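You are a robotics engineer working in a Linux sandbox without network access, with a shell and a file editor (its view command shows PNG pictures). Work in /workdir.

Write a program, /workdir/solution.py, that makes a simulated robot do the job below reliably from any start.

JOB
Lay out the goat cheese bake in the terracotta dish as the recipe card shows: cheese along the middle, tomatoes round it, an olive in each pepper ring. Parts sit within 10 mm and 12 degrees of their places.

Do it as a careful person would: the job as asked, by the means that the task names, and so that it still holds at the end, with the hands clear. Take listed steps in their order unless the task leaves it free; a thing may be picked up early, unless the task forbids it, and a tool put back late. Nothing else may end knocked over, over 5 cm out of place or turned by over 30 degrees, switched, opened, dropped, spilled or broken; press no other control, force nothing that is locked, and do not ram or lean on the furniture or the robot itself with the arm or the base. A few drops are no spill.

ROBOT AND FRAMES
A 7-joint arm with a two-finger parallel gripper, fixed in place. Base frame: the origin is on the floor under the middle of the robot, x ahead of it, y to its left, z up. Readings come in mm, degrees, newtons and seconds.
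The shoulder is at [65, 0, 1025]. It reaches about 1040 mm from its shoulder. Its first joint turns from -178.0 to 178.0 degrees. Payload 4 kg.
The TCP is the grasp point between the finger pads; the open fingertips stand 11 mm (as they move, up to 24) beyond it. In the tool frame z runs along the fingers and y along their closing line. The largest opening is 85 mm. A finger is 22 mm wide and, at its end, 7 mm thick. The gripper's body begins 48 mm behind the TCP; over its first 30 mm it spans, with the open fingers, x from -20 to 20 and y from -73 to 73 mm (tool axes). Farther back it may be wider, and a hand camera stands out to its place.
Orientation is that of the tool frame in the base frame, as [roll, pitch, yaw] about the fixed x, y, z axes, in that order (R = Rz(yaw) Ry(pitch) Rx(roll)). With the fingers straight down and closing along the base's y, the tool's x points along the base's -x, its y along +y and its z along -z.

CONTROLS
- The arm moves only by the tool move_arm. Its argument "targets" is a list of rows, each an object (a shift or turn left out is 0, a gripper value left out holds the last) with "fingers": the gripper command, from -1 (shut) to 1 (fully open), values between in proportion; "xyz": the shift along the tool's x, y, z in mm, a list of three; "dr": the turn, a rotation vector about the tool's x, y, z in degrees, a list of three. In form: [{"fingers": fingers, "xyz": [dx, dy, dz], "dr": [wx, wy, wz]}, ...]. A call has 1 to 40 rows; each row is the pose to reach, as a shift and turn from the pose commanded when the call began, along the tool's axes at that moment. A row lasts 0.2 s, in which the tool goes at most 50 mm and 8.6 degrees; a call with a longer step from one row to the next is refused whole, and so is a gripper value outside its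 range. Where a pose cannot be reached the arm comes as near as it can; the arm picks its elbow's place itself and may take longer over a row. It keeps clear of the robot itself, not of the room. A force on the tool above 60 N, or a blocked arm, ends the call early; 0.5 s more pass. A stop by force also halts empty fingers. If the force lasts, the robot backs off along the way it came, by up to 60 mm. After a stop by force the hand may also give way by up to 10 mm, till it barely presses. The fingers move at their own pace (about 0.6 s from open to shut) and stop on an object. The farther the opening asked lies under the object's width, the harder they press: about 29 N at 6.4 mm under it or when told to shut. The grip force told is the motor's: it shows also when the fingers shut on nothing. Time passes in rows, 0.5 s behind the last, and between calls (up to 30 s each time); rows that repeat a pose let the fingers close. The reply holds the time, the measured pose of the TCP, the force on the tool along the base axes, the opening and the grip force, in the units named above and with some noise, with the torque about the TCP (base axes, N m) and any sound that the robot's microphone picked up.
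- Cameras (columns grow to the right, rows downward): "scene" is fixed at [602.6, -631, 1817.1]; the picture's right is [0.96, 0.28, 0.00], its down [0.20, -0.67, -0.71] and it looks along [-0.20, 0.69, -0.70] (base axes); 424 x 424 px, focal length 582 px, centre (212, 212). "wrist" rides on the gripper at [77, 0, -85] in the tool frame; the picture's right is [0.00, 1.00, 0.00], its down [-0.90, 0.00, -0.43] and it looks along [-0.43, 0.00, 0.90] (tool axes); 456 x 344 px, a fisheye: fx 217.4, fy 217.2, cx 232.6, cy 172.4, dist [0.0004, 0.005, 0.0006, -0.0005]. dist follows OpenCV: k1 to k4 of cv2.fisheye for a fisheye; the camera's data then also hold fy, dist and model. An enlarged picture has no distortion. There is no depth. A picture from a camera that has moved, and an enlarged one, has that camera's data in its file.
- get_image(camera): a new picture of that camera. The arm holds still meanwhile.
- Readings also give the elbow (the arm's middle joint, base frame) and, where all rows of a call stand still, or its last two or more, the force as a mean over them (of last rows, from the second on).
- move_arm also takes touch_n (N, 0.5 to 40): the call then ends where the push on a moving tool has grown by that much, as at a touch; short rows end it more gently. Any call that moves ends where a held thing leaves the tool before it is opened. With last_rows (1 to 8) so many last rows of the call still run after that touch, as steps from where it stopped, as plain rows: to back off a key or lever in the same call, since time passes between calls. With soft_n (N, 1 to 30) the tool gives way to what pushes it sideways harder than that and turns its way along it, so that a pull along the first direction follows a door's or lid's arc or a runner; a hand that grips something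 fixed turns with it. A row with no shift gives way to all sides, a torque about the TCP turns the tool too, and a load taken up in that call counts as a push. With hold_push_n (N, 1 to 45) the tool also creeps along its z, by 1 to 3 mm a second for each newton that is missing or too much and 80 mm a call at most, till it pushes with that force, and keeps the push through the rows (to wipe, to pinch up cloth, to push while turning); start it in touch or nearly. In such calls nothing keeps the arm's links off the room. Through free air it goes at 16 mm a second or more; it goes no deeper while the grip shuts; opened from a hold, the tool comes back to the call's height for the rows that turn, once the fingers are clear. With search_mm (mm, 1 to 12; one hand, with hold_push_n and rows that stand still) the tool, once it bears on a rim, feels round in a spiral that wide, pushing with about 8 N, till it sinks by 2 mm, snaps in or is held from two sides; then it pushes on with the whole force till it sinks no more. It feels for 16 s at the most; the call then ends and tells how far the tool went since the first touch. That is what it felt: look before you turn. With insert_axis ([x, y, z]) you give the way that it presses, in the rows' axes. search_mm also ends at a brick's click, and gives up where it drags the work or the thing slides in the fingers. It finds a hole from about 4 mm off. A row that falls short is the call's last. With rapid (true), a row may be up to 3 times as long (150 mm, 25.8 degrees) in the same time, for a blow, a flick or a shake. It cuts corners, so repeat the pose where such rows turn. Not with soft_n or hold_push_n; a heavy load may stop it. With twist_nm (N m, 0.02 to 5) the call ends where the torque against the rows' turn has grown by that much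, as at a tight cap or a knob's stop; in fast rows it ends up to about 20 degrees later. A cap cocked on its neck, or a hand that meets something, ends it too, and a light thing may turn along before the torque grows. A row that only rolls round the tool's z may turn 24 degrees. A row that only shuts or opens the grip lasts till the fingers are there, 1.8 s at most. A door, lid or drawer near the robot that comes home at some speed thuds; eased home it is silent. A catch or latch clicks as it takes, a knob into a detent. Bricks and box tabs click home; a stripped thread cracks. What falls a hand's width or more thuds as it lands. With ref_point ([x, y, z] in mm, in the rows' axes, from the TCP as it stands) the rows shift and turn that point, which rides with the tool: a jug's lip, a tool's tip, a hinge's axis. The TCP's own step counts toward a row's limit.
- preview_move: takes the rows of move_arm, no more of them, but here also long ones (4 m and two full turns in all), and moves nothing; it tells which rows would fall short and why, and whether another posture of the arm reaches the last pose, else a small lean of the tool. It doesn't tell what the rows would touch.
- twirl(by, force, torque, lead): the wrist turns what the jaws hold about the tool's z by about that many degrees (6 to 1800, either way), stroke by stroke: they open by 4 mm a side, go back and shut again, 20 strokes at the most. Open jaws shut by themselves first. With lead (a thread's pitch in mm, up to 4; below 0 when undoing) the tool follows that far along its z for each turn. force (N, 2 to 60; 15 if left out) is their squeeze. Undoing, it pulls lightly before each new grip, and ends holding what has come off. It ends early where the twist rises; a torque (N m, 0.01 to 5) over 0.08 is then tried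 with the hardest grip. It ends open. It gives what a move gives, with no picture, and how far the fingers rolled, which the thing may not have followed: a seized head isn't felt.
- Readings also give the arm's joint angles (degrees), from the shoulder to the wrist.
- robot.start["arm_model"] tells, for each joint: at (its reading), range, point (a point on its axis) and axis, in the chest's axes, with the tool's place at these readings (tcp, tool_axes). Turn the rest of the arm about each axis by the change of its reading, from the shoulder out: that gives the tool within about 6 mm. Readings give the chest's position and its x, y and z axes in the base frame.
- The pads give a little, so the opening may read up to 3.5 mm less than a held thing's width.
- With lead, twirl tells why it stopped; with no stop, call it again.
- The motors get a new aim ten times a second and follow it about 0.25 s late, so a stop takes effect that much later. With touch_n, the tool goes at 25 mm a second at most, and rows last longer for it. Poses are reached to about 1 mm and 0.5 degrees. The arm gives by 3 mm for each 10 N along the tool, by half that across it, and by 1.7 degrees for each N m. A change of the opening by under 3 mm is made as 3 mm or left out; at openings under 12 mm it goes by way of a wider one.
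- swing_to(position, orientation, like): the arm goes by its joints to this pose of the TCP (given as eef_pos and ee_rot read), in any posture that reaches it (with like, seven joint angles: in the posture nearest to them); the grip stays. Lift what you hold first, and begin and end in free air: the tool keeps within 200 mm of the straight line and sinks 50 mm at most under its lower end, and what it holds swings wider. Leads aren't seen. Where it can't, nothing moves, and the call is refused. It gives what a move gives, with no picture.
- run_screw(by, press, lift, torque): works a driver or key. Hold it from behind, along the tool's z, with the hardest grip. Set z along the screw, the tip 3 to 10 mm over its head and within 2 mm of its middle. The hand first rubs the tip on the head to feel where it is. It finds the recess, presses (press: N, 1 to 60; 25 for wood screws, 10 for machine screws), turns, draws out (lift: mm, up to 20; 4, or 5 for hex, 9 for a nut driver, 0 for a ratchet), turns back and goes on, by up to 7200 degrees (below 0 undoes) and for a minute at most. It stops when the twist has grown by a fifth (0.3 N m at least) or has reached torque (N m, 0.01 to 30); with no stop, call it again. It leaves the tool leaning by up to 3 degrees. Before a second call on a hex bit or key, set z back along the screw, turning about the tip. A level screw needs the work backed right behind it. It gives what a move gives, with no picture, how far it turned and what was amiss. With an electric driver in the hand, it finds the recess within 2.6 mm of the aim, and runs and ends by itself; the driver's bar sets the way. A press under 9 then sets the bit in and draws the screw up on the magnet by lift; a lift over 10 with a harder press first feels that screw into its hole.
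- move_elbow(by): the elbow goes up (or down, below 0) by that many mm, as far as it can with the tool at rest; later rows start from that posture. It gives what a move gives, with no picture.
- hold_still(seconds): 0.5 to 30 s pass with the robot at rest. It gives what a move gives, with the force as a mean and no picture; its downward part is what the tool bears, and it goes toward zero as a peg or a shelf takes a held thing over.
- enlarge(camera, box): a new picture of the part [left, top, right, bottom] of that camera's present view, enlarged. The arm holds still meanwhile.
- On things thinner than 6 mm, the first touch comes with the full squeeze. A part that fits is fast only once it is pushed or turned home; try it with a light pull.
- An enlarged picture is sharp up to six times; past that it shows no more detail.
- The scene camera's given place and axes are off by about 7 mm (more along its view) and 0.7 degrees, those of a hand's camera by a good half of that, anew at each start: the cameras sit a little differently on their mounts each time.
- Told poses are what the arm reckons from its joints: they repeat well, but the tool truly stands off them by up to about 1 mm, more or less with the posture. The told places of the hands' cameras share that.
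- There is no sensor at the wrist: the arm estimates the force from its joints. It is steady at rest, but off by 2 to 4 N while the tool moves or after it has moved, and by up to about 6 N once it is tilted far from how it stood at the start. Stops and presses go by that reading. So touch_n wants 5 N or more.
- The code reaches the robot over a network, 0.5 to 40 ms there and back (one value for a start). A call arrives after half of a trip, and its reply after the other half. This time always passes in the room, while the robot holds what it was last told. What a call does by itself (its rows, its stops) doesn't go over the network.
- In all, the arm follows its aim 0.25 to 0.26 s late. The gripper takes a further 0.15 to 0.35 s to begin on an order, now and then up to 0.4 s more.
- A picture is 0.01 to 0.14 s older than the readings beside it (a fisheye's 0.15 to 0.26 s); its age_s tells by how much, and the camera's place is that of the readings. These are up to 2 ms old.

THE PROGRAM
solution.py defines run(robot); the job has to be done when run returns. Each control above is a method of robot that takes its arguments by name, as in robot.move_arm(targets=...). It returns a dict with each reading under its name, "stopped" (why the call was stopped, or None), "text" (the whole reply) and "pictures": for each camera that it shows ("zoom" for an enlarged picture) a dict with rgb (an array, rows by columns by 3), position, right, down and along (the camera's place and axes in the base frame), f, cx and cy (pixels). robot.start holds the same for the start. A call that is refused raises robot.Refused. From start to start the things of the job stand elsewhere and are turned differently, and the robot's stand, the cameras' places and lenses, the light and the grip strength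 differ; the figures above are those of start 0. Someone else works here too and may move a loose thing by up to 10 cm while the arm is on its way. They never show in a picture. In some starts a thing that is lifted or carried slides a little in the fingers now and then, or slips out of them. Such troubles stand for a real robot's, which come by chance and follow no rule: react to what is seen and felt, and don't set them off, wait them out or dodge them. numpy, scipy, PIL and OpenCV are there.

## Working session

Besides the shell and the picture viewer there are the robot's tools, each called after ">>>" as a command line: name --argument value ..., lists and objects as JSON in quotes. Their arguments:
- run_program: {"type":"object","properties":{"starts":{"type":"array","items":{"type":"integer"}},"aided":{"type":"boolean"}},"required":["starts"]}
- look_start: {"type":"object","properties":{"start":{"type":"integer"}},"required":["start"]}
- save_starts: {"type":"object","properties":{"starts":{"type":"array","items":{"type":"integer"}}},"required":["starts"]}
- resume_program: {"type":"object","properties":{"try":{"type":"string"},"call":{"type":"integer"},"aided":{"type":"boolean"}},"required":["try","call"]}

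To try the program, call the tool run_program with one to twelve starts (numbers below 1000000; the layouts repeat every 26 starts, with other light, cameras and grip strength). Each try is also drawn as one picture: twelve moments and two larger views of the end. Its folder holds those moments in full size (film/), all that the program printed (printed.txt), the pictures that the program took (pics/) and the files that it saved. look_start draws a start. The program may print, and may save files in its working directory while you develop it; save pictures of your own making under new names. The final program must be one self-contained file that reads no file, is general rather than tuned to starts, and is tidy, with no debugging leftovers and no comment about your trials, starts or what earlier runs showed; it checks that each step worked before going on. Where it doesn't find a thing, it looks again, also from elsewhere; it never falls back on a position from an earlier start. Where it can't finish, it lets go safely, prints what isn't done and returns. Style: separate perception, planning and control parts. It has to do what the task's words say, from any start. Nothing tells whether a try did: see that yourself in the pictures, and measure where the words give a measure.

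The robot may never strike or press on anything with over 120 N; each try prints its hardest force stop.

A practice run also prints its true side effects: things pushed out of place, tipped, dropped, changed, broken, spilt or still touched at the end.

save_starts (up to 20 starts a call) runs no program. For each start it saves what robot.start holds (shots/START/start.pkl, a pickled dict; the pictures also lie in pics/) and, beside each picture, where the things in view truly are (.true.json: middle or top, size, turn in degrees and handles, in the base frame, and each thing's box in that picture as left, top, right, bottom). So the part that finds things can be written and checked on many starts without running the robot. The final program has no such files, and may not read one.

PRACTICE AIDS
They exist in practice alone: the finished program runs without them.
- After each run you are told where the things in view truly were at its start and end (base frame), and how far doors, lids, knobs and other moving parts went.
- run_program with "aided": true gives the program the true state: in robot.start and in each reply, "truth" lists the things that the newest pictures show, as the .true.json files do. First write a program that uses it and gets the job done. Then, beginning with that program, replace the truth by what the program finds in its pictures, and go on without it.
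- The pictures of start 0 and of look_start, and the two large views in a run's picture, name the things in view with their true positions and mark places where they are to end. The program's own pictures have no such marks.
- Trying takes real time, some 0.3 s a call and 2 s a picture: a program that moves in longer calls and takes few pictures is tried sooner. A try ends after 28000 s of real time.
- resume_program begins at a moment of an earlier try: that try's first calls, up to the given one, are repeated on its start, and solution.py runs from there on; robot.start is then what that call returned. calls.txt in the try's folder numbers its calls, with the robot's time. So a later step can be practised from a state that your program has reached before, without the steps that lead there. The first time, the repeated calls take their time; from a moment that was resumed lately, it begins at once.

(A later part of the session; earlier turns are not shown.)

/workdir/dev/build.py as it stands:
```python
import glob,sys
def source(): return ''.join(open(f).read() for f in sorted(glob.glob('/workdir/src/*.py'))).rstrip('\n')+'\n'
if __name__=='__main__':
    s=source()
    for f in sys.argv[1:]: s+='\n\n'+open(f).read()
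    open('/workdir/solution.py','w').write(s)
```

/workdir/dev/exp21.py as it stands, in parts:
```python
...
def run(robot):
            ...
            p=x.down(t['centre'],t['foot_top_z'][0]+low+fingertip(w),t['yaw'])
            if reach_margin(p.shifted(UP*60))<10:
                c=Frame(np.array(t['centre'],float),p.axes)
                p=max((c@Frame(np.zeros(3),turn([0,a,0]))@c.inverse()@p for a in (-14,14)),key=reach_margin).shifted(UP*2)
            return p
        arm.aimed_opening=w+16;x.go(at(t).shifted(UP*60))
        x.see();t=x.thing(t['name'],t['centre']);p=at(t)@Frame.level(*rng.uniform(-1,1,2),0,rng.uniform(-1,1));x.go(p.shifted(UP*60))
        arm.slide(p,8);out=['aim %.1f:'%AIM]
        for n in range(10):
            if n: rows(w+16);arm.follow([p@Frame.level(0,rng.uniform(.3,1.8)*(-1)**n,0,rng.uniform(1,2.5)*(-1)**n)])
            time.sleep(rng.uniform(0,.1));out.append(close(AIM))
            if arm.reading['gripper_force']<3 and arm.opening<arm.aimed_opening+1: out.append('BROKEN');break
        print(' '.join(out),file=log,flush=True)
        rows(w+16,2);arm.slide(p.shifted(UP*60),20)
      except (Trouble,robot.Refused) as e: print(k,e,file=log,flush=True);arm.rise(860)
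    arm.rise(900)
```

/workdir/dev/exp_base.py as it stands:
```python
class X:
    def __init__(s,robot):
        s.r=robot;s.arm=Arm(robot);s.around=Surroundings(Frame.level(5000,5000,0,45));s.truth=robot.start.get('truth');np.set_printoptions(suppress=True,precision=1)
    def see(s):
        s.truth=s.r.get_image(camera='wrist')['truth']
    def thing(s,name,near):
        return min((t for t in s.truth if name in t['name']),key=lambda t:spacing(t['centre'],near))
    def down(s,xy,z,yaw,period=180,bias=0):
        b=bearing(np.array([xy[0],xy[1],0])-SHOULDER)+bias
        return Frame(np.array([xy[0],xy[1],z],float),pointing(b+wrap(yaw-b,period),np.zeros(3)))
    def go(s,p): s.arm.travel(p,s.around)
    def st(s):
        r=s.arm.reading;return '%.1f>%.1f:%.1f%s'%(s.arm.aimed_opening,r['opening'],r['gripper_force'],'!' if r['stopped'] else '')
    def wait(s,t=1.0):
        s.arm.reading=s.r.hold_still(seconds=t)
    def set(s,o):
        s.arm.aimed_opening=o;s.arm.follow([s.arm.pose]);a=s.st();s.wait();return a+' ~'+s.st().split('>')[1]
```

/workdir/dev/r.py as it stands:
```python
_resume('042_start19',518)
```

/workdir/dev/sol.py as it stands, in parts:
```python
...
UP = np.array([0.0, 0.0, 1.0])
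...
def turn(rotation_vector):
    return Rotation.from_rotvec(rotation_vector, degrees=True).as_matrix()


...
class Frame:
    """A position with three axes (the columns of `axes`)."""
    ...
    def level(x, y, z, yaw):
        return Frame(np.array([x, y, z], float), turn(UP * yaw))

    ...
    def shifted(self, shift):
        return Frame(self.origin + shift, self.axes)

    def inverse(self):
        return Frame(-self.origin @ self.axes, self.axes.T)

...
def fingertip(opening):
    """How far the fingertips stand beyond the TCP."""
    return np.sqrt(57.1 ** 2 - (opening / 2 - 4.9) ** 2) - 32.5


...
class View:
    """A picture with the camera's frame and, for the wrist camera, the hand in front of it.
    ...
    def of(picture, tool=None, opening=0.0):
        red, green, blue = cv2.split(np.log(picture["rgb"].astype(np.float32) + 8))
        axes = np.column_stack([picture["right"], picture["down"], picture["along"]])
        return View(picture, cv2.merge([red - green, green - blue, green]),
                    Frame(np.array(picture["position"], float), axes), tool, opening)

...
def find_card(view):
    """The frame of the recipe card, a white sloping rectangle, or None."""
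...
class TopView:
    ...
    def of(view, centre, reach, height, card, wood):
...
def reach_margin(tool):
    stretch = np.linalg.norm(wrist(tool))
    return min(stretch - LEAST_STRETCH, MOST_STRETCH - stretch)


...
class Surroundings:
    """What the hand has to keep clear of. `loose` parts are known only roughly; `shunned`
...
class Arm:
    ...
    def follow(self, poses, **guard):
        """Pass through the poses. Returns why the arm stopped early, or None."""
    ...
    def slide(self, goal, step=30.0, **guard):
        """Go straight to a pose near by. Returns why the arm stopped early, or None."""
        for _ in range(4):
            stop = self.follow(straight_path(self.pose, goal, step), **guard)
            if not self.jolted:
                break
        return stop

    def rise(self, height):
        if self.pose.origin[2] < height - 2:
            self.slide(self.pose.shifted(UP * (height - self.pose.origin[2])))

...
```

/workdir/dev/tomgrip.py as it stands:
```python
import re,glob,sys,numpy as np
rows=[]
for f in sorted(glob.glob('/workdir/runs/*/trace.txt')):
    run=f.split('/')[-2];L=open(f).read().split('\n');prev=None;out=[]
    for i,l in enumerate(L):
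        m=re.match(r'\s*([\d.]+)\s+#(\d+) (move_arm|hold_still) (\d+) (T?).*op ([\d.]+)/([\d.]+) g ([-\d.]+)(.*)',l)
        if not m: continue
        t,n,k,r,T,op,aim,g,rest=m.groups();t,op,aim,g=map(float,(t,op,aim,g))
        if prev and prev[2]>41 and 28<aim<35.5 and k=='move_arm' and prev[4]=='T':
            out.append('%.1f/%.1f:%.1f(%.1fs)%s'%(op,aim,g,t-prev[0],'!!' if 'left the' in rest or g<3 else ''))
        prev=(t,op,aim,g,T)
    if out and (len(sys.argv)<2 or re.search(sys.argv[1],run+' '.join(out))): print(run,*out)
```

```bash
cd /workdir; python3 dev/tomgrip.py 2>&1 | grep -E '^0(4[1-7]|59|6)' | sed -E 's#/31\.9##g' | cut -c1-190
```

```text
042_start12 35.6:8.8(1.7s) 36.0:7.6(1.7s) 36.4:9.4(1.8s) 36.0:9.6(1.5s) 36.0:7.6(1.5s) 36.4:9.6(2.2s) 36.4:9.3(1.5s) 36.4:9.7(2.2s)
042_start17 34.5:10.8(1.7s) 34.8:12.7(2.3s) 33.9:9.3(1.8s) 34.8:12.7(2.2s) 34.5:11.7(2.2s) 35.1:14.3(2.2s)
042_start19 35.6:13.5(1.6s) 35.6:12.6(2.0s) 35.6:13.6(1.5s) 35.2:12.1(2.2s) 35.2:13.0(1.7s) 36.1:15.5(2.0s)
042_start21 35.5:11.9(2.1s) 35.5:10.6(1.7s) 36.0:15.4(2.0s) 35.5:12.1(2.1s) 35.5:11.4(1.6s) 36.0:15.7(2.2s)
042_start22 35.2:12.7(2.0s) 35.5:12.0(1.5s) 36.0:12.7(1.7s) 35.5:10.9(1.9s) 35.5:11.1(2.1s) 35.5:13.6(2.0s)
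042_start23 35.7:11.6(2.0s) 36.1:12.3(2.3s) 36.1:12.0(2.0s) 36.5:12.9(2.1s) 35.7:10.9(1.5s) 35.0:9.1(1.5s) 36.1:11.7(2.0s)
043_start22 35.5:12.6(1.5s) 36.0:13.6(2.4s)
045_start35 36.1:9.0(2.2s) 36.1:9.6(2.0s) 36.1:11.5(1.8s) 35.7:9.6(1.7s) 36.1:10.5(2.2s) 36.5:12.1(1.5s)
045_start39 35.2:11.6(2.0s) 34.7:13.0(2.0s) 35.2:13.6(2.0s) 35.5:12.6(2.2s) 33.9:7.2(1.5s) 35.2:14.1(2.2s)
045_start40 35.1:12.8(1.7s) 35.6:10.9(2.1s) 35.6:14.9(2.2s) 35.1:14.2(1.8s) 35.1:11.7(1.8s) 35.1:11.4(2.3s)
045_start41 34.6:11.7(2.0s) 35.7:14.7(2.0s) 34.6:14.5(1.5s) 35.3:10.7(2.3s) 34.6:10.3(2.0s) 33.9:8.3(1.7s) 33.9:9.3(1.5s) 35.3:13.4(1.7s)
045_start42 35.2:13.0(1.6s) 35.2:14.3(1.5s) 35.8:14.1(2.0s) 35.2:13.6(2.1s) 35.2:13.6(1.5s) 35.2:14.1(1.7s)
045_start43 35.5:13.5(1.5s) 35.2:15.0(1.7s) 34.7:14.0(1.8s) 35.2:14.4(2.2s) 33.9:10.3(1.7s) 35.5:13.8(1.7s)
045_start44 36.0:8.7(1.8s) 36.0:9.4(1.8s) 36.4:10.0(2.0s) 36.0:8.5(1.5s) 36.0:8.9(1.7s) 36.4:10.4(2.0s)
045_start45 36.0:12.9(2.0s) 35.2:9.8(1.5s) 36.0:12.9(2.1s) 34.4:8.3(1.6s) 35.6:12.2(2.2s) 35.6:12.3(2.0s)
045_start46 35.5:11.2(2.0s) 35.5:12.5(2.0s) 35.9:12.4(2.0s) 35.5:12.5(2.0s) 34.3:5.4(1.6s) 35.9:12.1(1.7s)
045_start47 36.0:11.5(2.1s) 35.6:8.8(2.5s) 36.4:10.2(1.5s) 34.4:5.0(1.6s) 35.6:9.1(1.6s) 36.0:11.5(2.3s)
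045_start48 35.7:11.4(2.0s) 35.7:10.8(2.2s) 36.1:11.2(2.3s) 36.1:11.0(2.2s) 36.5:11.1(2.2s) 36.1:12.2(1.7s) 36.1:12.4(1.5s) 36.1:11.3(2.0s) 36.5:12.0(2.2s) 36.5:11.5(2.2s) 36.1:13.1(1.7s) 36
045_start49 36.0:9.0(2.2s) 35.5:10.0(1.7s) 36.0:11.6(1.5s) 35.5:8.8(2.1s) 35.5:8.4(2.0s) 35.5:9.9(2.1s)
046_start13 35.9:14.1(1.5s) 35.9:12.0(2.0s) 35.6:12.4(2.1s) 34.3:6.4(1.5s) 34.0:6.4(1.6s) 35.6:12.3(1.7s)
046_start3 36.0:12.3(2.0s) 36.4:13.1(2.2s) 36.0:10.1(2.1s) 34.6:6.6(1.5s) 34.6:6.8(1.5s) 36.0:12.4(2.0s)
047_start44 36.8:9.4(2.0s) 36.8:11.4(2.0s) 36.4:9.1(2.0s) 34.8:5.4(1.5s) 34.8:6.1(1.5s) 36.4:9.0(1.5s) 34.0:5.4(1.6s)
047_start45 36.4:12.8(2.0s) 36.4:12.6(2.0s) 36.0:13.6(2.2s) 34.4:8.9(2.0s) 34.8:8.3(1.7s) 36.0:12.6(2.0s)
047_start47 35.6:8.7(2.2s) 36.8:11.3(2.1s) 36.0:8.8(2.3s) 34.4:6.9(1.5s) 34.4:6.1(1.6s) 34.8:5.6(1.8s)
047_start48 36.9:11.8(2.2s) 36.9:11.8(2.0s) 36.1:11.9(1.7s) 36.1:10.7(1.7s) 34.6:6.9(2.0s) 36.1:12.2(1.8s)
047_start50 34.8:10.3(2.0s) 35.1:13.0(2.1s) 34.5:9.4(2.0s) 33.9:9.0(1.8s) 33.9:8.9(1.7s) 35.1:14.0(2.0s)
047_start51 35.6:12.0(2.0s) 36.4:12.8(2.0s) 35.6:12.5(2.0s) 34.4:6.9(1.7s) 34.4:6.7(1.5s) 36.0:13.0(2.0s)
047_start52 34.0:11.4(2.8s) 32.0:0.2(2.5s)!! 34.3:12.2(2.2s) 34.0:7.4(2.1s) 31.6:5.3(2.7s)!! 34.0:8.1(2.2s) 32.8:1.0(1.6s)!! 32.5:2.2(1.6s)!!
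047_start53 35.5:7.3(1.8s) 35.9:9.6(2.0s) 36.5:9.5(1.6s) 34.4:5.7(1.5s) 34.8:5.2(1.5s) 36.5:10.0(2.0s)
047_start54 35.9:11.1(2.1s) 36.3:12.5(1.8s) 35.9:12.6(1.7s) 34.4:6.5(2.0s) 34.4:7.1(2.0s) 34.8:6.4(1.6s)
047_start55 35.2:14.4(2.0s) 35.2:15.9(1.6s) 35.5:12.7(2.1s) 33.9:9.7(2.3s) 34.6:9.2(2.3s) 34.6:10.6(1.5s)
047_start56 35.8:12.1(2.0s) 36.8:13.1(2.1s) 36.5:10.6(2.0s) 34.6:6.3(1.6s) 34.9:7.4(1.5s) 34.6:7.6(2.2s)
047_start8 35.2:14.3(2.2s) 35.2:14.7(2.0s) 35.2:11.9(2.2s) 34.3:8.8(2.0s) 31.6:0.0(1.8s)!! 34.0:7.2(2.2s) 35.2:11.6(2.2s) 35.2:15.1(1.8s)
060_start11 36.4:9.8(2.2s)
060_start3 36.0:10.4(2.0s) 35.3:9.4(2.2s)
061_start15 35.1:12.7(2.3s) 34.4:9.9(2.0s) 35.1:16.3(1.7s) 34.4:7.3(2.2s) 32.5:2.4(2.4s)!! 35.1:15.7(1.7s)
061_start2 36.0:9.4(1.7s) 36.9:11.9(1.5s) 36.3:9.7(2.1s) 36.3:9.7(2.4s) 34.5:5.2(2.0s) 34.8:4.8(1.7s) 34.8:5.2(1.7s)
061_start26 34.8:8.9(2.2s) 35.5:11.2(2.2s) 35.2:8.5(2.3s) 36.0:13.6(2.0s) 34.4:8.1(2.0s) 34.4:8.3(1.5s) 35.5:10.1(2.2s)
061_start7 36.3:14.4(2.0s) 35.6:13.7(2.2s) 35.6:14.5(2.0s) 34.5:8.7(1.5s) 34.5:8.7(1.5s) 35.6:13.1(2.0s)
```

```bash
cd /workdir; grep -n -E '#41[2-6] ' runs/061_start15/trace.txt | sed -E 's/j7 [-0-9,]*//' | cut -c1-170; cat > dev/exp31.py <<'E'
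import time
def run(robot):
    x=X(robot);arm=x.arm;arm.rise(1075);rng=np.random.default_rng()
    card=find_card(View.of(robot.start['pictures']['scene']));x.around=Surroundings(card)
    T=robot.start['truth'];log=open('trace.txt','w')
    items=[t for t in T if 'tomato' in t['name']]
    def call(targets,**kw):
        t0=arm.reading['clock']
        arm.reading=r=robot.move_arm(targets=[{'fingers':o/42.5-1,'xyz':[dx,0,0]} for o,dx in targets],**kw);arm.aimed_opening=targets[-1][0]
        return st()+'(%.1f)'%(r['clock']-t0)
    def st(): r=arm.reading;return '%.1f:%.0f%s'%(r['opening'],r['gripper_force'],'!'*bool(r['stopped']))
    def still(t=.5): x.wait(t);return st()
    A=34.0
    def v_sleep(): a=call([(A,.6)]);time.sleep(2);return a+'>'+still()
    def v_moving(): return call([(A,.6*(i%2==0)) for i in range(12)])+'>'+still()
    def v_still(): return call([(A,.6)])+'>'+still(2)
    def v_touch(): return call([(A,0)]*3,touch_n=20)+'>'+still()
    def v_ramp(): return call([(max(A,50-3.2*i),.6*(i%2==0)) for i in range(14)])+'>'+still()
    def v_soft(): return call([(A,0)]*3,soft_n=20)+'>'+still()
    V=[v_sleep,v_moving,v_still,v_touch,v_ramp,v_soft]
    for k,t in enumerate(items):
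      try:
        w=38.5;low=9;f=V[k%len(V)]
        def at(t):
            p=x.down(t['centre'],t['foot_top_z'][0]+low+fingertip(w),t['yaw'])
            if reach_margin(p.shifted(UP*60))<10:
                c=Frame(np.array(t['centre'],float),p.axes)
                p=max((c@Frame(np.zeros(3),turn([0,a,0]))@c.inverse()@p for a in (-14,14)),key=reach_margin).shifted(UP*2)
            return p
        arm.aimed_opening=w+16;x.go(at(t).shifted(UP*60))
        p=at(t)@Frame.level(*rng.uniform(-1,1,2),0,rng.uniform(-1,1));x.go(p.shifted(UP*60))
        arm.slide(p,8);out=[f.__name__]
        for n in range(14):
            if n: call([(w+16,0)]);arm.follow([p@Frame.level(0,rng.uniform(.3,1.5)*(-1)**n,0,rng.uniform(1,2.5)*(-1)**n)])
            time.sleep(rng.uniform(0,.1));out.append(f())
            if arm.reading['gripper_force']<2.5: out.append('BROKEN');break
        print(' '.join(out),file=log,flush=True)
        call([(w+16,0)]*2);arm.slide(p.shifted(UP*60),20)
      except (Trouble,robot.Refused) as e: print(k,e,file=log,flush=True);arm.rise(860)
    arm.rise(900)
E
python3 dev/build.py dev/exp_base.py dev/exp31.py
```

```text
799: 621.1   #412 move_arm 13 T [789.5, 7.8, 770.7] F [-2.2, 0.5, 1.0] op 39.1/39.0 g 0.0   
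800: 622.9   #413 move_arm 3  [789.3, 6.8, 771.3] F [-0.2, 1.4, -0.5] op 20.3/18.8 g 2.9  stopped in row 3: the held thing left the tool; the commande HELD [ 0.3  0.2 23.
801: 623.9   #414 hold_still 0  [789.3, 6.9, 771.1] F [-0.4, 1.3, 0.2] op 19.9/18.8 g 21.5   HELD [-0.3  0.9 22.9] yaw 98 tilt 55
802: 624.7   #415 move_arm 4  [789.1, 7.4, 779.0] F [-0.6, 0.8, -0.8] op 20.7/18.8 g 0.1  stopped in row 3: the held thing left the tool; the commande 
803: 626.2   #416 move_arm 3  [789.2, 7.4, 779.1] F [-0.5, 0.9, -0.8] op 24.9/25.2 g 0.0   
```

>>> run_program --starts '[52,17]' --aided true

```text
start 52: the program ran to its end; ended at 93 s after 53 calls; force stops 0; side effects: bake tomato broken; bake tomato broken; bake tomato broken; bake tomato broken; bake tomato broken; bake tomato broken; picture: runs/062_start52/film.png
truly, at the start (base frame, mm): terracotta dish middle [320.0, 467.0, 762.0], turned -2.0 degrees; plum tomato middle [-31.0, 642.0, 760.0], turned 48.0 degrees; plum tomato middle [33.0, 578.0, 760.0], turned 54.0 degrees; plum tomato middle [29.0, 702.0, 760.0], turned 51.0 degrees; plum tomato middle [93.0, 638.0, 760.0], turned 38.0 degrees; plum tomato middle [90.0, 762.0, 760.0], turned 40.0 degrees; plum tomato middle [153.0, 698.0, 760.0], turned 54.0 degrees; goat cheese round middle [662.0, 279.0, 750.0], turned 77.0 degrees; pepper ring middle [656.0, 55.0, 745.0], turned 20.0 degrees; black olive middle [571.0, 33.0, 748.0], turned -62.0 degrees; goat cheese round middle [233.0, 198.0, 750.0], turned 47.0 degrees; pepper ring middle [300.0, 151.0, 745.0], turned -64.0 degrees; black olive middle [403.0, 34.0, 748.0], turned 169.0 degrees; goat cheese round middle [450.0, 93.0, 762.0], turned -122.0 degrees; pepper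 ring middle [400.0, 161.0, 757.0], turned -20.0 degrees; black olive middle [539.0, 345.0, 749.0], turned -11.0 degrees
truly, at the end (base frame, mm): terracotta dish middle [320.0, 467.0, 762.0], turned -2.0 degrees; plum tomato middle [-30.0, 641.0, 760.0], turned 48.0 degrees; plum tomato middle [31.0, 578.0, 760.0], turned 55.0 degrees; plum tomato middle [29.0, 703.0, 760.0], turned 52.0 degrees; plum tomato middle [93.0, 638.0, 760.0], turned 38.0 degrees; plum tomato middle [90.0, 762.0, 760.0], turned 41.0 degrees; plum tomato middle [153.0, 698.0, 760.0], turned 54.0 degrees; goat cheese round middle [662.0, 279.0, 750.0], turned 77.0 degrees; pepper ring middle [656.0, 55.0, 745.0], turned 20.0 degrees; black olive middle [571.0, 33.0, 748.0], turned -62.0 degrees; goat cheese round middle [233.0, 198.0, 750.0], turned 47.0 degrees; pepper ring middle [300.0, 151.0, 745.0], turned -64.0 degrees; black olive middle [403.0, 34.0, 748.0], turned 169.0 degrees; goat cheese round middle [450.0, 93.0, 762.0], turned -122.0 degrees; pepper ring middle [400.0, 161.0, 757.0], turned -20.0 degrees; black olive middle [539.0, 345.0, 749.0], turned -11.0 degrees

start 17: the program ran to its end; ended at 129 s after 74 calls; force stops 0; side effects: bake tomato broken; bake tomato broken; bake tomato broken; bake tomato broken; bake tomato broken; picture: runs/062_start17/film.png
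truly, at the start (base frame, mm): terracotta dish middle [309.0, 413.0, 762.0], turned -46.0 degrees; plum tomato middle [-16.0, 611.0, 760.0], turned 49.0 degrees; plum tomato middle [49.0, 548.0, 760.0], turned 55.0 degrees; plum tomato middle [44.0, 672.0, 760.0], turned 52.0 degrees; plum tomato middle [108.0, 609.0, 760.0], turned 39.0 degrees; plum tomato middle [103.0, 733.0, 760.0], turned 41.0 degrees; plum tomato middle [167.0, 670.0, 760.0], turned 55.0 degrees; goat cheese round middle [518.0, -55.0, 756.0], turned -35.0 degrees; pepper ring middle [317.0, 178.0, 745.0], turned 112.0 degrees; black olive middle [570.0, -21.0, 748.0], turned -36.0 degrees; goat cheese round middle [569.0, 149.0, 762.0], turned 139.0 degrees; pepper ring middle [416.0, 22.0, 745.0], turned 14.0 degrees; black olive middle [539.0, 75.0, 760.0], turned 161.0 degrees; goat cheese round middle [226.0, 253.0, 750.0], turned 7.0 degrees; pepper ring middle [672.0, 1.0, 745.0], turned -123.0 degrees; black olive middle [583.0, 335.0, 748.0], turned -1.0 degrees
truly, at the end (base frame, mm): terracotta dish middle [309.0, 413.0, 762.0], turned -46.0 degrees; plum tomato middle [-15.0, 612.0, 760.0], turned 47.0 degrees; plum tomato middle [60.0, 581.0, 760.0], turned 78.0 degrees; plum tomato middle [42.0, 673.0, 760.0], turned 52.0 degrees; plum tomato middle [109.0, 608.0, 760.0], turned 38.0 degrees; plum tomato middle [102.0, 733.0, 760.0], turned 43.0 degrees; plum tomato middle [167.0, 670.0, 760.0], turned 53.0 degrees; goat cheese round middle [518.0, -55.0, 756.0], turned -35.0 degrees; pepper ring middle [317.0, 178.0, 745.0], turned 112.0 degrees; black olive middle [570.0, -21.0, 748.0], turned -36.0 degrees; goat cheese round middle [569.0, 149.0, 762.0], turned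 139.0 degrees; pepper ring middle [416.0, 22.0, 745.0], turned 14.0 degrees; black olive middle [539.0, 75.0, 760.0], turned 161.0 degrees; goat cheese round middle [226.0, 253.0, 750.0], turned 7.0 degrees; pepper ring middle [672.0, 1.0, 745.0], turned -123.0 degrees; black olive middle [583.0, 335.0, 748.0], turned -1.0 degrees
```

```bash
cd /workdir; cat runs/062_*/trace.txt
```

```text
v_sleep 36.0:7(2.3)>36.0:7 36.5:8(2.1)>36.5:8 33.6:36(1.3)>33.6:2 BROKEN
v_moving 34.5:0(3.4)>34.5:0 BROKEN
v_still 36.5:9(2.1)>36.5:8 33.9:0!(2.5)>33.9:1 BROKEN
v_touch 36.5:7(1.6)>36.5:8 32.8:4!(2.1)>32.8:4 34.5:0(1.5)>34.5:0 BROKEN
v_ramp 36.0:7(3.8)>36.0:7 37.7:2!(3.6)>33.9:6 36.0:2!(3.0)>34.5:0 BROKEN
v_soft 34.5:1!(2.3)>34.5:1 BROKEN
v_sleep 30.4:25(1.2)>34.0:0 BROKEN
v_moving 36.4:12(3.6)>36.4:11 34.0:0!(2.5)>34.0:1 BROKEN
v_still 35.5:16(1.2)>34.3:0 BROKEN
v_touch 33.7:0!(2.4)>34.0:0 BROKEN
v_ramp 34.3:0!(2.9)>34.3:0 BROKEN
v_soft 36.0:8(2.2)>36.0:8 35.5:0!(2.3)>35.5:0 BROKEN
```

```bash
cd /workdir; cat > dev/exp32.py <<'E'
import time,os
def run(robot):
    for v in range(99):
        try: os.mkdir('/tmp/var32_%d'%v);break
        except FileExistsError: pass
    x=X(robot);arm=x.arm;arm.rise(1075);rng=np.random.default_rng()
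    card=find_card(View.of(robot.start['pictures']['scene']));x.around=Surroundings(card)
    T=robot.start['truth'];log=open('trace.txt','w')
    items=[t for t in T if 'tomato' in t['name']]
    def call(targets,**kw):
        t0=arm.reading['clock']
        arm.reading=r=robot.move_arm(targets=[{'fingers':o/42.5-1,'xyz':[dx,0,0]} for o,dx in targets],**kw);arm.aimed_opening=targets[-1][0]
        return st()+'(%.1f)'%(r['clock']-t0)
    def st(): r=arm.reading;return '%.1f:%.0f%s'%(r['opening'],r['gripper_force'],'!'*bool(r['stopped']))
    def still(t=.5): x.wait(t);return st()
    A,N,low,dx=VARS[v%len(VARS)]
    print('aim',A,'low',low,'dx',dx,file=log)
    for k,t in enumerate(items):
      try:
        w=38.5
        def at(t):
            p=x.down(t['centre'],t['foot_top_z'][0]+low+fingertip(w),t['yaw'])
            if reach_margin(p.shifted(UP*60))<10:
                c=Frame(np.array(t['centre'],float),p.axes)
                p=max((c@Frame(np.zeros(3),turn([0,a,0]))@c.inverse()@p for a in (-14,14)),key=reach_margin).shifted(UP*2)
            return p
        arm.aimed_opening=w+16;x.go(at(t).shifted(UP*60))
        p=at(t)@Frame.level(*rng.uniform(-1,1,2),0,rng.uniform(-1,1))@Frame.level(dx,0,0,0);x.go(p.shifted(UP*60))
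        arm.slide(p,8);out=[]
        for n in range(N):
            if n: call([(w+16,0)]);arm.follow([p@Frame.level(0,rng.uniform(.3,1.5)*(-1)**n,0,rng.uniform(1,2.5)*(-1)**n)])
            time.sleep(rng.uniform(0,.1));out.append(call([(A,0)]*3)+'>'+still())
            if arm.reading['gripper_force']<2.5: out.append('BROKEN');break
        print(' '.join(out),file=log,flush=True)
        call([(w+16,0)]*2);arm.slide(p.shifted(UP*60),20)
      except (Trouble,robot.Refused) as e: print(k,e,file=log,flush=True);arm.rise(860)
    arm.rise(900)
E
rm -rf /tmp/var32_*; echo "VARS=[(30.4,2,9,0),(29,2,9,0),(27,2,9,0)]" > dev/r.py; python3 dev/build.py dev/exp_base.py dev/exp32.py dev/r.py
```

```text
(no output)
```

>>> run_program --starts '[52,17,15]' --aided true

```text
start 52: the program ran to its end; ended at 112 s after 69 calls; force stops 0; side effects: bake tomato broken; bake tomato broken; bake tomato broken; bake tomato broken; bake tomato broken; bake tomato broken; picture: runs/063_start52/film.png
truly, at the start (base frame, mm): terracotta dish middle [320.0, 467.0, 762.0], turned -2.0 degrees; plum tomato middle [-31.0, 642.0, 760.0], turned 48.0 degrees; plum tomato middle [33.0, 578.0, 760.0], turned 54.0 degrees; plum tomato middle [29.0, 702.0, 760.0], turned 51.0 degrees; plum tomato middle [93.0, 638.0, 760.0], turned 38.0 degrees; plum tomato middle [90.0, 762.0, 760.0], turned 40.0 degrees; plum tomato middle [153.0, 698.0, 760.0], turned 54.0 degrees; goat cheese round middle [662.0, 279.0, 750.0], turned 77.0 degrees; pepper ring middle [656.0, 55.0, 745.0], turned 20.0 degrees; black olive middle [571.0, 33.0, 748.0], turned -62.0 degrees; goat cheese round middle [233.0, 198.0, 750.0], turned 47.0 degrees; pepper ring middle [300.0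, 151.0, 745.0], turned -64.0 degrees; black olive middle [403.0, 34.0, 748.0], turned 169.0 degrees; goat cheese round middle [450.0, 93.0, 762.0], turned -122.0 degrees; pepper ring middle [400.0, 161.0, 757.0], turned -20.0 degrees; black olive middle [539.0, 345.0, 749.0], turned -11.0 degrees
truly, at the end (base frame, mm): terracotta dish middle [320.0, 467.0, 762.0], turned -2.0 degrees; plum tomato middle [-31.0, 642.0, 760.0], turned 48.0 degrees; plum tomato middle [32.0, 578.0, 760.0], turned 55.0 degrees; plum tomato middle [28.0, 703.0, 760.0], turned 53.0 degrees; plum tomato middle [93.0, 638.0, 760.0], turned 38.0 degrees; plum tomato middle [89.0, 763.0, 760.0], turned 41.0 degrees; plum tomato middle [153.0, 698.0, 760.0], turned 55.0 degrees; goat cheese round middle [662.0, 279.0, 750.0], turned 77.0 degrees; pepper ring middle [656.0, 55.0, 745.0], turned 20.0 degrees; black olive middle [571.0, 33.0, 748.0], turned -62.0 degrees; goat cheese round middle [233.0, 198.0, 750.0], turned 47.0 degrees; pepper ring middle [300.0, 151.0, 745.0], turned -64.0 degrees; black olive middle [403.0, 34.0, 748.0], turned 169.0 degrees; goat cheese round middle [450.0, 93.0, 762.0], turned -122.0 degrees; pepper ring middle [400.0, 161.0, 757.0], turned -20.0 degrees; black olive middle [539.0, 345.0, 749.0], turned -11.0 degrees

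start 17: the program ran to its end; ended at 113 s after 71 calls; force stops 0; side effects: bake tomato broken; bake tomato broken; bake tomato broken; bake tomato broken; bake tomato broken; picture: runs/063_start17/film.png
truly, at the start (base frame, mm): terracotta dish middle [309.0, 413.0, 762.0], turned -46.0 degrees; plum tomato middle [-16.0, 611.0, 760.0], turned 49.0 degrees; plum tomato middle [49.0, 548.0, 760.0], turned 55.0 degrees; plum tomato middle [44.0, 672.0, 760.0], turned 52.0 degrees; plum tomato middle [108.0, 609.0, 760.0], turned 39.0 degrees; plum tomato middle [103.0, 733.0, 760.0], turned 41.0 degrees; plum tomato middle [167.0, 670.0, 760.0], turned 55.0 degrees; goat cheese round middle [518.0, -55.0, 756.0], turned -35.0 degrees; pepper ring middle [317.0, 178.0, 745.0], turned 112.0 degrees; black olive middle [570.0, -21.0, 748.0], turned -36.0 degrees; goat cheese round middle [569.0, 149.0, 762.0], turned 139.0 degrees; pepper ring middle [416.0, 22.0, 745.0], turned 14.0 degrees; black olive middle [539.0, 75.0, 760.0], turned 161.0 degrees; goat cheese round middle [226.0, 253.0, 750.0], turned 7.0 degrees; pepper ring middle [672.0, 1.0, 745.0], turned -123.0 degrees; black olive middle [583.0, 335.0, 748.0], turned -1.0 degrees
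truly, at the end (base frame, mm): terracotta dish middle [309.0, 413.0, 762.0], turned -46.0 degrees; plum tomato middle [-17.0, 611.0, 760.0], turned 50.0 degrees; plum tomato middle [47.0, 549.0, 760.0], turned 56.0 degrees; plum tomato middle [42.0, 673.0, 760.0], turned 53.0 degrees; plum tomato middle [108.0, 610.0, 760.0], turned 39.0 degrees; plum tomato middle [101.0, 735.0, 760.0], turned 43.0 degrees; plum tomato middle [165.0, 672.0, 760.0], turned 55.0 degrees; goat cheese round middle [518.0, -55.0, 756.0], turned -35.0 degrees; pepper ring middle [317.0, 178.0, 745.0], turned 112.0 degrees; black olive middle [570.0, -21.0, 748.0], turned -36.0 degrees; goat cheese round middle [569.0, 149.0, 762.0], turned 139.0 degrees; pepper ring middle [416.0, 22.0, 745.0], turned 14.0 degrees; black olive middle [539.0, 75.0, 760.0], turned 161.0 degrees; goat cheese round middle [226.0, 253.0, 750.0], turned 7.0 degrees; pepper ring middle [672.0, 1.0, 745.0], turned -123.0 degrees; black olive middle [583.0, 335.0, 748.0], turned -1.0 degrees

start 15: the program ran to its end; ended at 111 s after 70 calls; force stops 0; side effects: bake tomato broken; bake tomato broken; bake tomato broken; bake tomato broken; bake tomato broken; bake tomato broken; picture: runs/063_start15/film.png
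truly, at the start (base frame, mm): terracotta dish middle [410.0, 368.0, 762.0], turned -40.0 degrees; plum tomato middle [94.0, 617.0, 760.0], turned 38.0 degrees; plum tomato middle [146.0, 544.0, 760.0], turned 45.0 degrees; plum tomato middle [164.0, 666.0, 760.0], turned 42.0 degrees; plum tomato middle [216.0, 593.0, 760.0], turned 29.0 degrees; plum tomato middle [233.0, 715.0, 760.0], turned 30.0 degrees; plum tomato middle [285.0, 642.0, 760.0], turned 44.0 degrees; goat cheese round middle [359.0, 145.0, 750.0], turned -34.0 degrees; pepper ring middle [655.0, 194.0, 757.0], turned 106.0 degrees; black olive middle [620.0, 150.0, 760.0], turned -101.0 degrees; goat cheese round middle [533.0, 94.0, 762.0], turned -153.0 degrees; pepper ring middle [263.0, 211.0, 745.0], turned 123.0 degrees; black olive middle [430.0, 91.0, 748.0], turned 116.0 degrees; goat cheese round middle [740.0, 184.0, 750.0], turned 14.0 degrees; pepper ring middle [666.0, -60.0, 757.0], turned -160.0 degrees; black olive middle [795.0, 2.0, 749.0], turned 47.0 degrees
truly, at the end (base frame, mm): terracotta dish middle [410.0, 368.0, 762.0], turned -40.0 degrees; plum tomato middle [93.0, 619.0, 760.0], turned 38.0 degrees; plum tomato middle [145.0, 545.0, 760.0], turned 45.0 degrees; plum tomato middle [163.0, 666.0, 760.0], turned 42.0 degrees; plum tomato middle [207.0, 640.0, 760.0], turned 26.0 degrees; plum tomato middle [234.0, 716.0, 760.0], turned 32.0 degrees; plum tomato middle [284.0, 643.0, 760.0], turned 45.0 degrees; goat cheese round middle [359.0, 145.0, 750.0], turned -34.0 degrees; pepper ring middle [655.0, 194.0, 757.0], turned 106.0 degrees; black olive middle [620.0, 150.0, 760.0], turned -101.0 degrees; goat cheese round middle [533.0, 94.0, 762.0], turned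 -153.0 degrees; pepper ring middle [263.0, 211.0, 745.0], turned 123.0 degrees; black olive middle [430.0, 91.0, 748.0], turned 116.0 degrees; goat cheese round middle [740.0, 184.0, 750.0], turned 14.0 degrees; pepper ring middle [666.0, -60.0, 757.0], turned -160.0 degrees; black olive middle [795.0, 2.0, 749.0], turned 47.0 degrees
```

```bash
cd /workdir; tail -n 7 runs/063_*/trace.txt
```

```text
==> runs/063_start15/trace.txt <==
aim 29 low 9 dx 0
32.5:13(2.1)>32.5:14 32.5:13(2.3)>32.5:13
33.2:15(2.0)>32.9:15 32.5:17(2.2)>32.5:17
32.5:17(2.0)>32.5:17 31.9:13(2.3)>31.9:14
32.9:17(2.1)>32.9:17 32.9:17(2.5)>32.9:16
33.6:19(2.1)>33.6:19 32.9:14(1.7)>32.9:14
32.9:18(2.6)>32.9:18 32.9:17(2.0)>32.9:17

==> runs/063_start17/trace.txt <==
aim 30.4 low 9 dx 0
33.6:16(2.1)>33.6:15 33.1:14(2.5)>33.1:14
33.6:15(2.0)>33.6:16 32.5:12(2.3)>32.5:11
33.1:15(2.3)>33.1:15 33.1:12(2.3)>33.1:12
33.1:11(2.1)>33.1:12 32.8:12(2.1)>32.8:11
33.9:17(2.5)>33.9:17 33.1:13(2.2)>33.1:13
33.9:17(2.0)>33.9:17 33.6:14(2.3)>33.6:14

==> runs/063_start52/trace.txt <==
aim 27 low 9 dx 0
29.9:17(2.1)>29.9:18 29.9:15(2.1)>29.9:14
29.9:16(2.0)>29.9:16 29.9:13(2.2)>29.9:14
30.8:22(2.4)>30.8:22 31.3:20(1.8)>31.3:20
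30.4:18(2.3)>30.4:18 29.9:14(2.2)>29.9:14
29.9:18(2.2)>29.9:18 29.9:14(2.3)>29.9:15
30.8:20(2.5)>30.8:20 30.4:20(1.8)>30.4:21
```

```bash
cd /workdir; rm -rf /tmp/var32_*; echo "VARS=[(22,1,9,0)]" > dev/r.py; python3 dev/build.py dev/exp_base.py dev/exp32.py dev/r.py
```

```text
(no output)
```

>>> run_program --starts '[47,13,43]' --aided true

```text
start 47: the program ran to its end; ended at 78 s after 47 calls; force stops 0; side effects: bake tomato broken; bake tomato broken; bake tomato broken; bake tomato broken; bake tomato broken; bake tomato broken; picture: runs/064_start47/film.png
truly, at the start (base frame, mm): terracotta dish middle [271.0, 444.0, 762.0], turned 47.0 degrees; plum tomato middle [14.0, 635.0, 760.0], turned 52.0 degrees; plum tomato middle [82.0, 577.0, 760.0], turned 59.0 degrees; plum tomato middle [69.0, 700.0, 760.0], turned 56.0 degrees; plum tomato middle [138.0, 641.0, 760.0], turned 43.0 degrees; plum tomato middle [125.0, 764.0, 760.0], turned 45.0 degrees; plum tomato middle [193.0, 706.0, 760.0], turned 58.0 degrees; goat cheese round middle [261.0, 189.0, 750.0], turned -101.0 degrees; pepper ring middle [529.0, 267.0, 757.0], turned 33.0 degrees; black olive middle [509.0, 119.0, 760.0], turned -16.0 degrees; goat cheese round middle [348.0, 136.0, 762.0], turned 58.0 degrees; pepper ring middle [651.0, 16.0, 745.0], turned 108.0 degrees; black olive middle [571.0, 239.0, 760.0], turned 138.0 degrees; goat cheese round middle [411.0, 183.0, 762.0], turned 71.0 degrees; pepper ring middle [560.0, 366.0, 745.0], turned 123.0 degrees; black olive middle [522.0, 49.0, 760.0], turned -13.0 degrees
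truly, at the end (base frame, mm): terracotta dish middle [271.0, 444.0, 762.0], turned 47.0 degrees; plum tomato middle [16.0, 634.0, 760.0], turned 52.0 degrees; plum tomato middle [83.0, 576.0, 760.0], turned 59.0 degrees; plum tomato middle [69.0, 700.0, 760.0], turned 56.0 degrees; plum tomato middle [138.0, 641.0, 760.0], turned 43.0 degrees; plum tomato middle [126.0, 764.0, 760.0], turned 45.0 degrees; plum tomato middle [192.0, 706.0, 760.0], turned 59.0 degrees; goat cheese round middle [261.0, 189.0, 750.0], turned -101.0 degrees; pepper ring middle [529.0, 267.0, 757.0], turned 33.0 degrees; black olive middle [509.0, 119.0, 760.0], turned -16.0 degrees; goat cheese round middle [348.0, 136.0, 762.0], turned 58.0 degrees; pepper ring middle [651.0, 16.0, 745.0], turned 108.0 degrees; black olive middle [571.0, 239.0, 760.0], turned 138.0 degrees; goat cheese round middle [411.0, 183.0, 762.0], turned 71.0 degrees; pepper ring middle [560.0, 366.0, 745.0], turned 123.0 degrees; black olive middle [522.0, 49.0, 760.0], turned -13.0 degrees

start 13: the program ran to its end; ended at 81 s after 48 calls; force stops 0; side effects: bake tomato broken; bake tomato broken; bake tomato broken; bake tomato broken; bake tomato broken; bake tomato broken; picture: runs/064_start13/film.png
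truly, at the start (base frame, mm): terracotta dish middle [349.0, 433.0, 762.0], turned -51.0 degrees; plum tomato middle [25.0, 652.0, 760.0], turned 42.0 degrees; plum tomato middle [81.0, 582.0, 760.0], turned 48.0 degrees; plum tomato middle [91.0, 705.0, 760.0], turned 45.0 degrees; plum tomato middle [147.0, 635.0, 760.0], turned 32.0 degrees; plum tomato middle [157.0, 759.0, 760.0], turned 34.0 degrees; plum tomato middle [214.0, 689.0, 760.0], turned 48.0 degrees; goat cheese round middle [586.0, 35.0, 762.0], turned 162.0 degrees; pepper ring middle [673.0, -16.0, 745.0], turned -12.0 degrees; black olive middle [495.0, -12.0, 760.0], turned -138.0 degrees; goat cheese round middle [281.0, 181.0, 750.0], turned 108.0 degrees; pepper ring middle [500.0, 201.0, 757.0], turned 174.0 degrees; black olive middle [637.0, 289.0, 748.0], turned -168.0 degrees; goat cheese round middle [715.0, 84.0, 762.0], turned -1.0 degrees; pepper ring middle [556.0, 116.0, 757.0], turned -42.0 degrees; black olive middle [460.0, 42.0, 760.0], turned -13.0 degrees
truly, at the end (base frame, mm): terracotta dish middle [349.0, 433.0, 762.0], turned -51.0 degrees; plum tomato middle [24.0, 654.0, 760.0], turned 42.0 degrees; plum tomato middle [80.0, 583.0, 760.0], turned 48.0 degrees; plum tomato middle [92.0, 705.0, 760.0], turned 48.0 degrees; plum tomato middle [147.0, 636.0, 760.0], turned 31.0 degrees; plum tomato middle [157.0, 759.0, 760.0], turned 35.0 degrees; plum tomato middle [213.0, 690.0, 760.0], turned 49.0 degrees; goat cheese round middle [586.0, 35.0, 762.0], turned 162.0 degrees; pepper ring middle [673.0, -16.0, 745.0], turned -12.0 degrees; black olive middle [495.0, -12.0, 760.0], turned -138.0 degrees; goat cheese round middle [281.0, 181.0, 750.0], turned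 108.0 degrees; pepper ring middle [500.0, 201.0, 757.0], turned 174.0 degrees; black olive middle [637.0, 289.0, 748.0], turned -168.0 degrees; goat cheese round middle [715.0, 84.0, 762.0], turned -1.0 degrees; pepper ring middle [556.0, 116.0, 757.0], turned -42.0 degrees; black olive middle [460.0, 42.0, 760.0], turned -13.0 degrees

start 43: the program ran to its end; ended at 78 s after 45 calls; force stops 0; side effects: bake tomato broken; bake tomato broken; bake tomato broken; bake tomato broken; bake tomato broken; picture: runs/064_start43/film.png
truly, at the start (base frame, mm): terracotta dish middle [309.0, 413.0, 762.0], turned -46.0 degrees; plum tomato middle [-16.0, 611.0, 760.0], turned 49.0 degrees; plum tomato middle [49.0, 548.0, 760.0], turned 55.0 degrees; plum tomato middle [44.0, 672.0, 760.0], turned 52.0 degrees; plum tomato middle [108.0, 609.0, 760.0], turned 39.0 degrees; plum tomato middle [103.0, 733.0, 760.0], turned 41.0 degrees; plum tomato middle [167.0, 670.0, 760.0], turned 55.0 degrees; goat cheese round middle [518.0, -55.0, 756.0], turned -35.0 degrees; pepper ring middle [317.0, 178.0, 745.0], turned 112.0 degrees; black olive middle [570.0, -21.0, 748.0], turned -36.0 degrees; goat cheese round middle [569.0, 149.0, 762.0], turned 139.0 degrees; pepper ring middle [416.0, 22.0, 745.0], turned 14.0 degrees; black olive middle [539.0, 75.0, 760.0], turned 161.0 degrees; goat cheese round middle [226.0, 253.0, 750.0], turned 7.0 degrees; pepper ring middle [672.0, 1.0, 745.0], turned -123.0 degrees; black olive middle [583.0, 335.0, 748.0], turned -1.0 degrees
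truly, at the end (base frame, mm): terracotta dish middle [309.0, 413.0, 762.0], turned -46.0 degrees; plum tomato middle [-16.0, 611.0, 760.0], turned 50.0 degrees; plum tomato middle [49.0, 548.0, 760.0], turned 55.0 degrees; plum tomato middle [43.0, 673.0, 760.0], turned 52.0 degrees; plum tomato middle [108.0, 609.0, 760.0], turned 38.0 degrees; plum tomato middle [104.0, 675.0, 760.0], turned 45.0 degrees; plum tomato middle [168.0, 670.0, 760.0], turned 54.0 degrees; goat cheese round middle [518.0, -55.0, 756.0], turned -35.0 degrees; pepper ring middle [317.0, 178.0, 745.0], turned 112.0 degrees; black olive middle [570.0, -21.0, 748.0], turned -36.0 degrees; goat cheese round middle [569.0, 149.0, 762.0], turned 139.0 degrees; pepper ring middle [416.0, 22.0, 745.0], turned 14.0 degrees; black olive middle [539.0, 75.0, 760.0], turned 161.0 degrees; goat cheese round middle [226.0, 253.0, 750.0], turned 7.0 degrees; pepper ring middle [672.0, 1.0, 745.0], turned -123.0 degrees; black olive middle [583.0, 335.0, 748.0], turned -1.0 degrees
```

```bash
cd /workdir; for f in runs/064_*/trace.txt; do echo $f $(cat $f); done
```

```text
runs/064_start13/trace.txt aim 22 low 9 dx 0 27.5:22(2.0)>27.5:21 28.9:23(2.0)>28.9:23 28.9:25(1.8)>28.4:24 28.4:22(2.1)>28.4:22 28.1:23(2.3)>28.1:23 27.5:22(2.2)>27.5:22
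runs/064_start43/trace.txt aim 22 low 9 dx 0 27.5:30(2.2)>27.5:24 26.9:21(2.5)>26.9:21 27.5:21(2.1)>27.5:22 27.5:22(2.0)>27.5:22 22.4:0(1.7)>22.4:0 BROKEN 27.5:30(2.3)>27.5:23
runs/064_start47/trace.txt aim 22 low 9 dx 0 31.6:25(1.6)>31.6:25 32.0:25(1.5)>32.0:25 29.2:25(2.0)>29.6:18 31.2:25(1.8)>30.8:24 29.6:17(2.1)>29.6:18 29.6:25(2.1)>30.0:19
```

```bash
cd /workdir; python3 - <<'E'
s=open('dev/exp31.py').read()
a=s.index("    def v_sleep()");b=s.index("    for k,t in enumerate(items)")
new='''    for v in range(99):
        try: os.mkdir('/tmp/var33_%d'%v);break
        except FileExistsError: pass
    def v_rev(): call([(70,0)]);return call([(20,2.5),(A,0),(A,2.5),(A,0),(A,0)])+'>'+still()
    def v_mov(): return call([(A,2.5*(i%2==0)) for i in range(10)])+'>'+still()
    def v_push(): return call([(A,0)]*3,hold_push_n=1)+'>'+still()
    def v_rapid(): return call([(A,0)]*3,rapid=True)+'>'+still()
    def v_dith(): return call([(A+.5*(i%2),0) for i in range(10)])+'>'+still()
    def v_wide(): call([(80,0)]);return call([(A,0)]*3)+'>'+still()
    V=[v_rev,v_mov,v_push,v_rapid,v_dith,v_wide]
'''
open('dev/exp33.py','w').write((s[:a]+new+s[b:]).replace('import time','import time,os').replace('range(14)','range(10)'))
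E
python3 dev/build.py dev/exp_base.py dev/exp33.py
```

```text
(no output)
```

>>> run_program --starts '[52,15]' --aided true

```text
start 52: the program ran to its end; ended at 230 s after 149 calls; force stops 0; side effects: bake tomato broken; bake tomato broken; bake tomato broken; bake tomato broken; bake tomato broken; picture: runs/065_start52/film.png
truly, at the start (base frame, mm): terracotta dish middle [320.0, 467.0, 762.0], turned -2.0 degrees; plum tomato middle [-31.0, 642.0, 760.0], turned 48.0 degrees; plum tomato middle [33.0, 578.0, 760.0], turned 54.0 degrees; plum tomato middle [29.0, 702.0, 760.0], turned 51.0 degrees; plum tomato middle [93.0, 638.0, 760.0], turned 38.0 degrees; plum tomato middle [90.0, 762.0, 760.0], turned 40.0 degrees; plum tomato middle [153.0, 698.0, 760.0], turned 54.0 degrees; goat cheese round middle [662.0, 279.0, 750.0], turned 77.0 degrees; pepper ring middle [656.0, 55.0, 745.0], turned 20.0 degrees; black olive middle [571.0, 33.0, 748.0], turned -62.0 degrees; goat cheese round middle [233.0, 198.0, 750.0], turned 47.0 degrees; pepper ring middle [300.0, 151.0, 745.0], turned -64.0 degrees; black olive middle [403.0, 34.0, 748.0], turned 169.0 degrees; goat cheese round middle [450.0, 93.0, 762.0], turned -122.0 degrees; pepper ring middle [400.0, 161.0, 757.0], turned -20.0 degrees; black olive middle [539.0, 345.0, 749.0], turned -11.0 degrees
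truly, at the end (base frame, mm): terracotta dish middle [320.0, 467.0, 762.0], turned -2.0 degrees; plum tomato middle [-38.0, 636.0, 760.0], turned 45.0 degrees; plum tomato middle [31.0, 575.0, 760.0], turned 53.0 degrees; plum tomato middle [31.0, 702.0, 760.0], turned 53.0 degrees; plum tomato middle [94.0, 637.0, 760.0], turned 38.0 degrees; plum tomato middle [90.0, 762.0, 760.0], turned 42.0 degrees; plum tomato middle [152.0, 700.0, 760.0], turned 57.0 degrees; goat cheese round middle [662.0, 279.0, 750.0], turned 77.0 degrees; pepper ring middle [656.0, 55.0, 745.0], turned 20.0 degrees; black olive middle [571.0, 33.0, 748.0], turned -62.0 degrees; goat cheese round middle [233.0, 198.0, 750.0], turned 47.0 degrees; pepper ring middle [300.0, 151.0, 745.0], turned -64.0 degrees; black olive middle [403.0, 34.0, 748.0], turned 169.0 degrees; goat cheese round middle [450.0, 93.0, 762.0], turned -122.0 degrees; pepper ring middle [400.0, 161.0, 757.0], turned -20.0 degrees; black olive middle [539.0, 345.0, 749.0], turned -11.0 degrees

start 15: the program ran to its end; ended at 253 s after 173 calls; force stops 0; side effects: bake tomato broken; bake tomato broken; bake tomato broken; bake tomato broken; picture: runs/065_start15/film.png
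truly, at the start (base frame, mm): terracotta dish middle [410.0, 368.0, 762.0], turned -40.0 degrees; plum tomato middle [94.0, 617.0, 760.0], turned 38.0 degrees; plum tomato middle [146.0, 544.0, 760.0], turned 45.0 degrees; plum tomato middle [164.0, 666.0, 760.0], turned 42.0 degrees; plum tomato middle [216.0, 593.0, 760.0], turned 29.0 degrees; plum tomato middle [233.0, 715.0, 760.0], turned 30.0 degrees; plum tomato middle [285.0, 642.0, 760.0], turned 44.0 degrees; goat cheese round middle [359.0, 145.0, 750.0], turned -34.0 degrees; pepper ring middle [655.0, 194.0, 757.0], turned 106.0 degrees; black olive middle [620.0, 150.0, 760.0], turned -101.0 degrees; goat cheese round middle [533.0, 94.0, 762.0], turned -153.0 degrees; pepper ring middle [263.0, 211.0, 745.0], turned 123.0 degrees; black olive middle [430.0, 91.0, 748.0], turned 116.0 degrees; goat cheese round middle [740.0, 184.0, 750.0], turned 14.0 degrees; pepper ring middle [666.0, -60.0, 757.0], turned -160.0 degrees; black olive middle [795.0, 2.0, 749.0], turned 47.0 degrees
truly, at the end (base frame, mm): terracotta dish middle [410.0, 368.0, 762.0], turned -40.0 degrees; plum tomato middle [101.0, 619.0, 759.0], turned 37.0 degrees; plum tomato middle [134.0, 534.0, 760.0], turned 44.0 degrees; plum tomato middle [166.0, 666.0, 760.0], turned 41.0 degrees; plum tomato middle [214.0, 594.0, 760.0], turned 27.0 degrees; plum tomato middle [234.0, 715.0, 760.0], turned 33.0 degrees; plum tomato middle [286.0, 640.0, 760.0], turned 43.0 degrees; goat cheese round middle [359.0, 145.0, 750.0], turned -34.0 degrees; pepper ring middle [655.0, 194.0, 757.0], turned 106.0 degrees; black olive middle [620.0, 150.0, 760.0], turned -101.0 degrees; goat cheese round middle [533.0, 94.0, 762.0],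 turned -153.0 degrees; pepper ring middle [263.0, 211.0, 745.0], turned 123.0 degrees; black olive middle [430.0, 91.0, 748.0], turned 116.0 degrees; goat cheese round middle [740.0, 184.0, 750.0], turned 14.0 degrees; pepper ring middle [666.0, -60.0, 757.0], turned -160.0 degrees; black olive middle [795.0, 2.0, 749.0], turned 47.0 degrees
```

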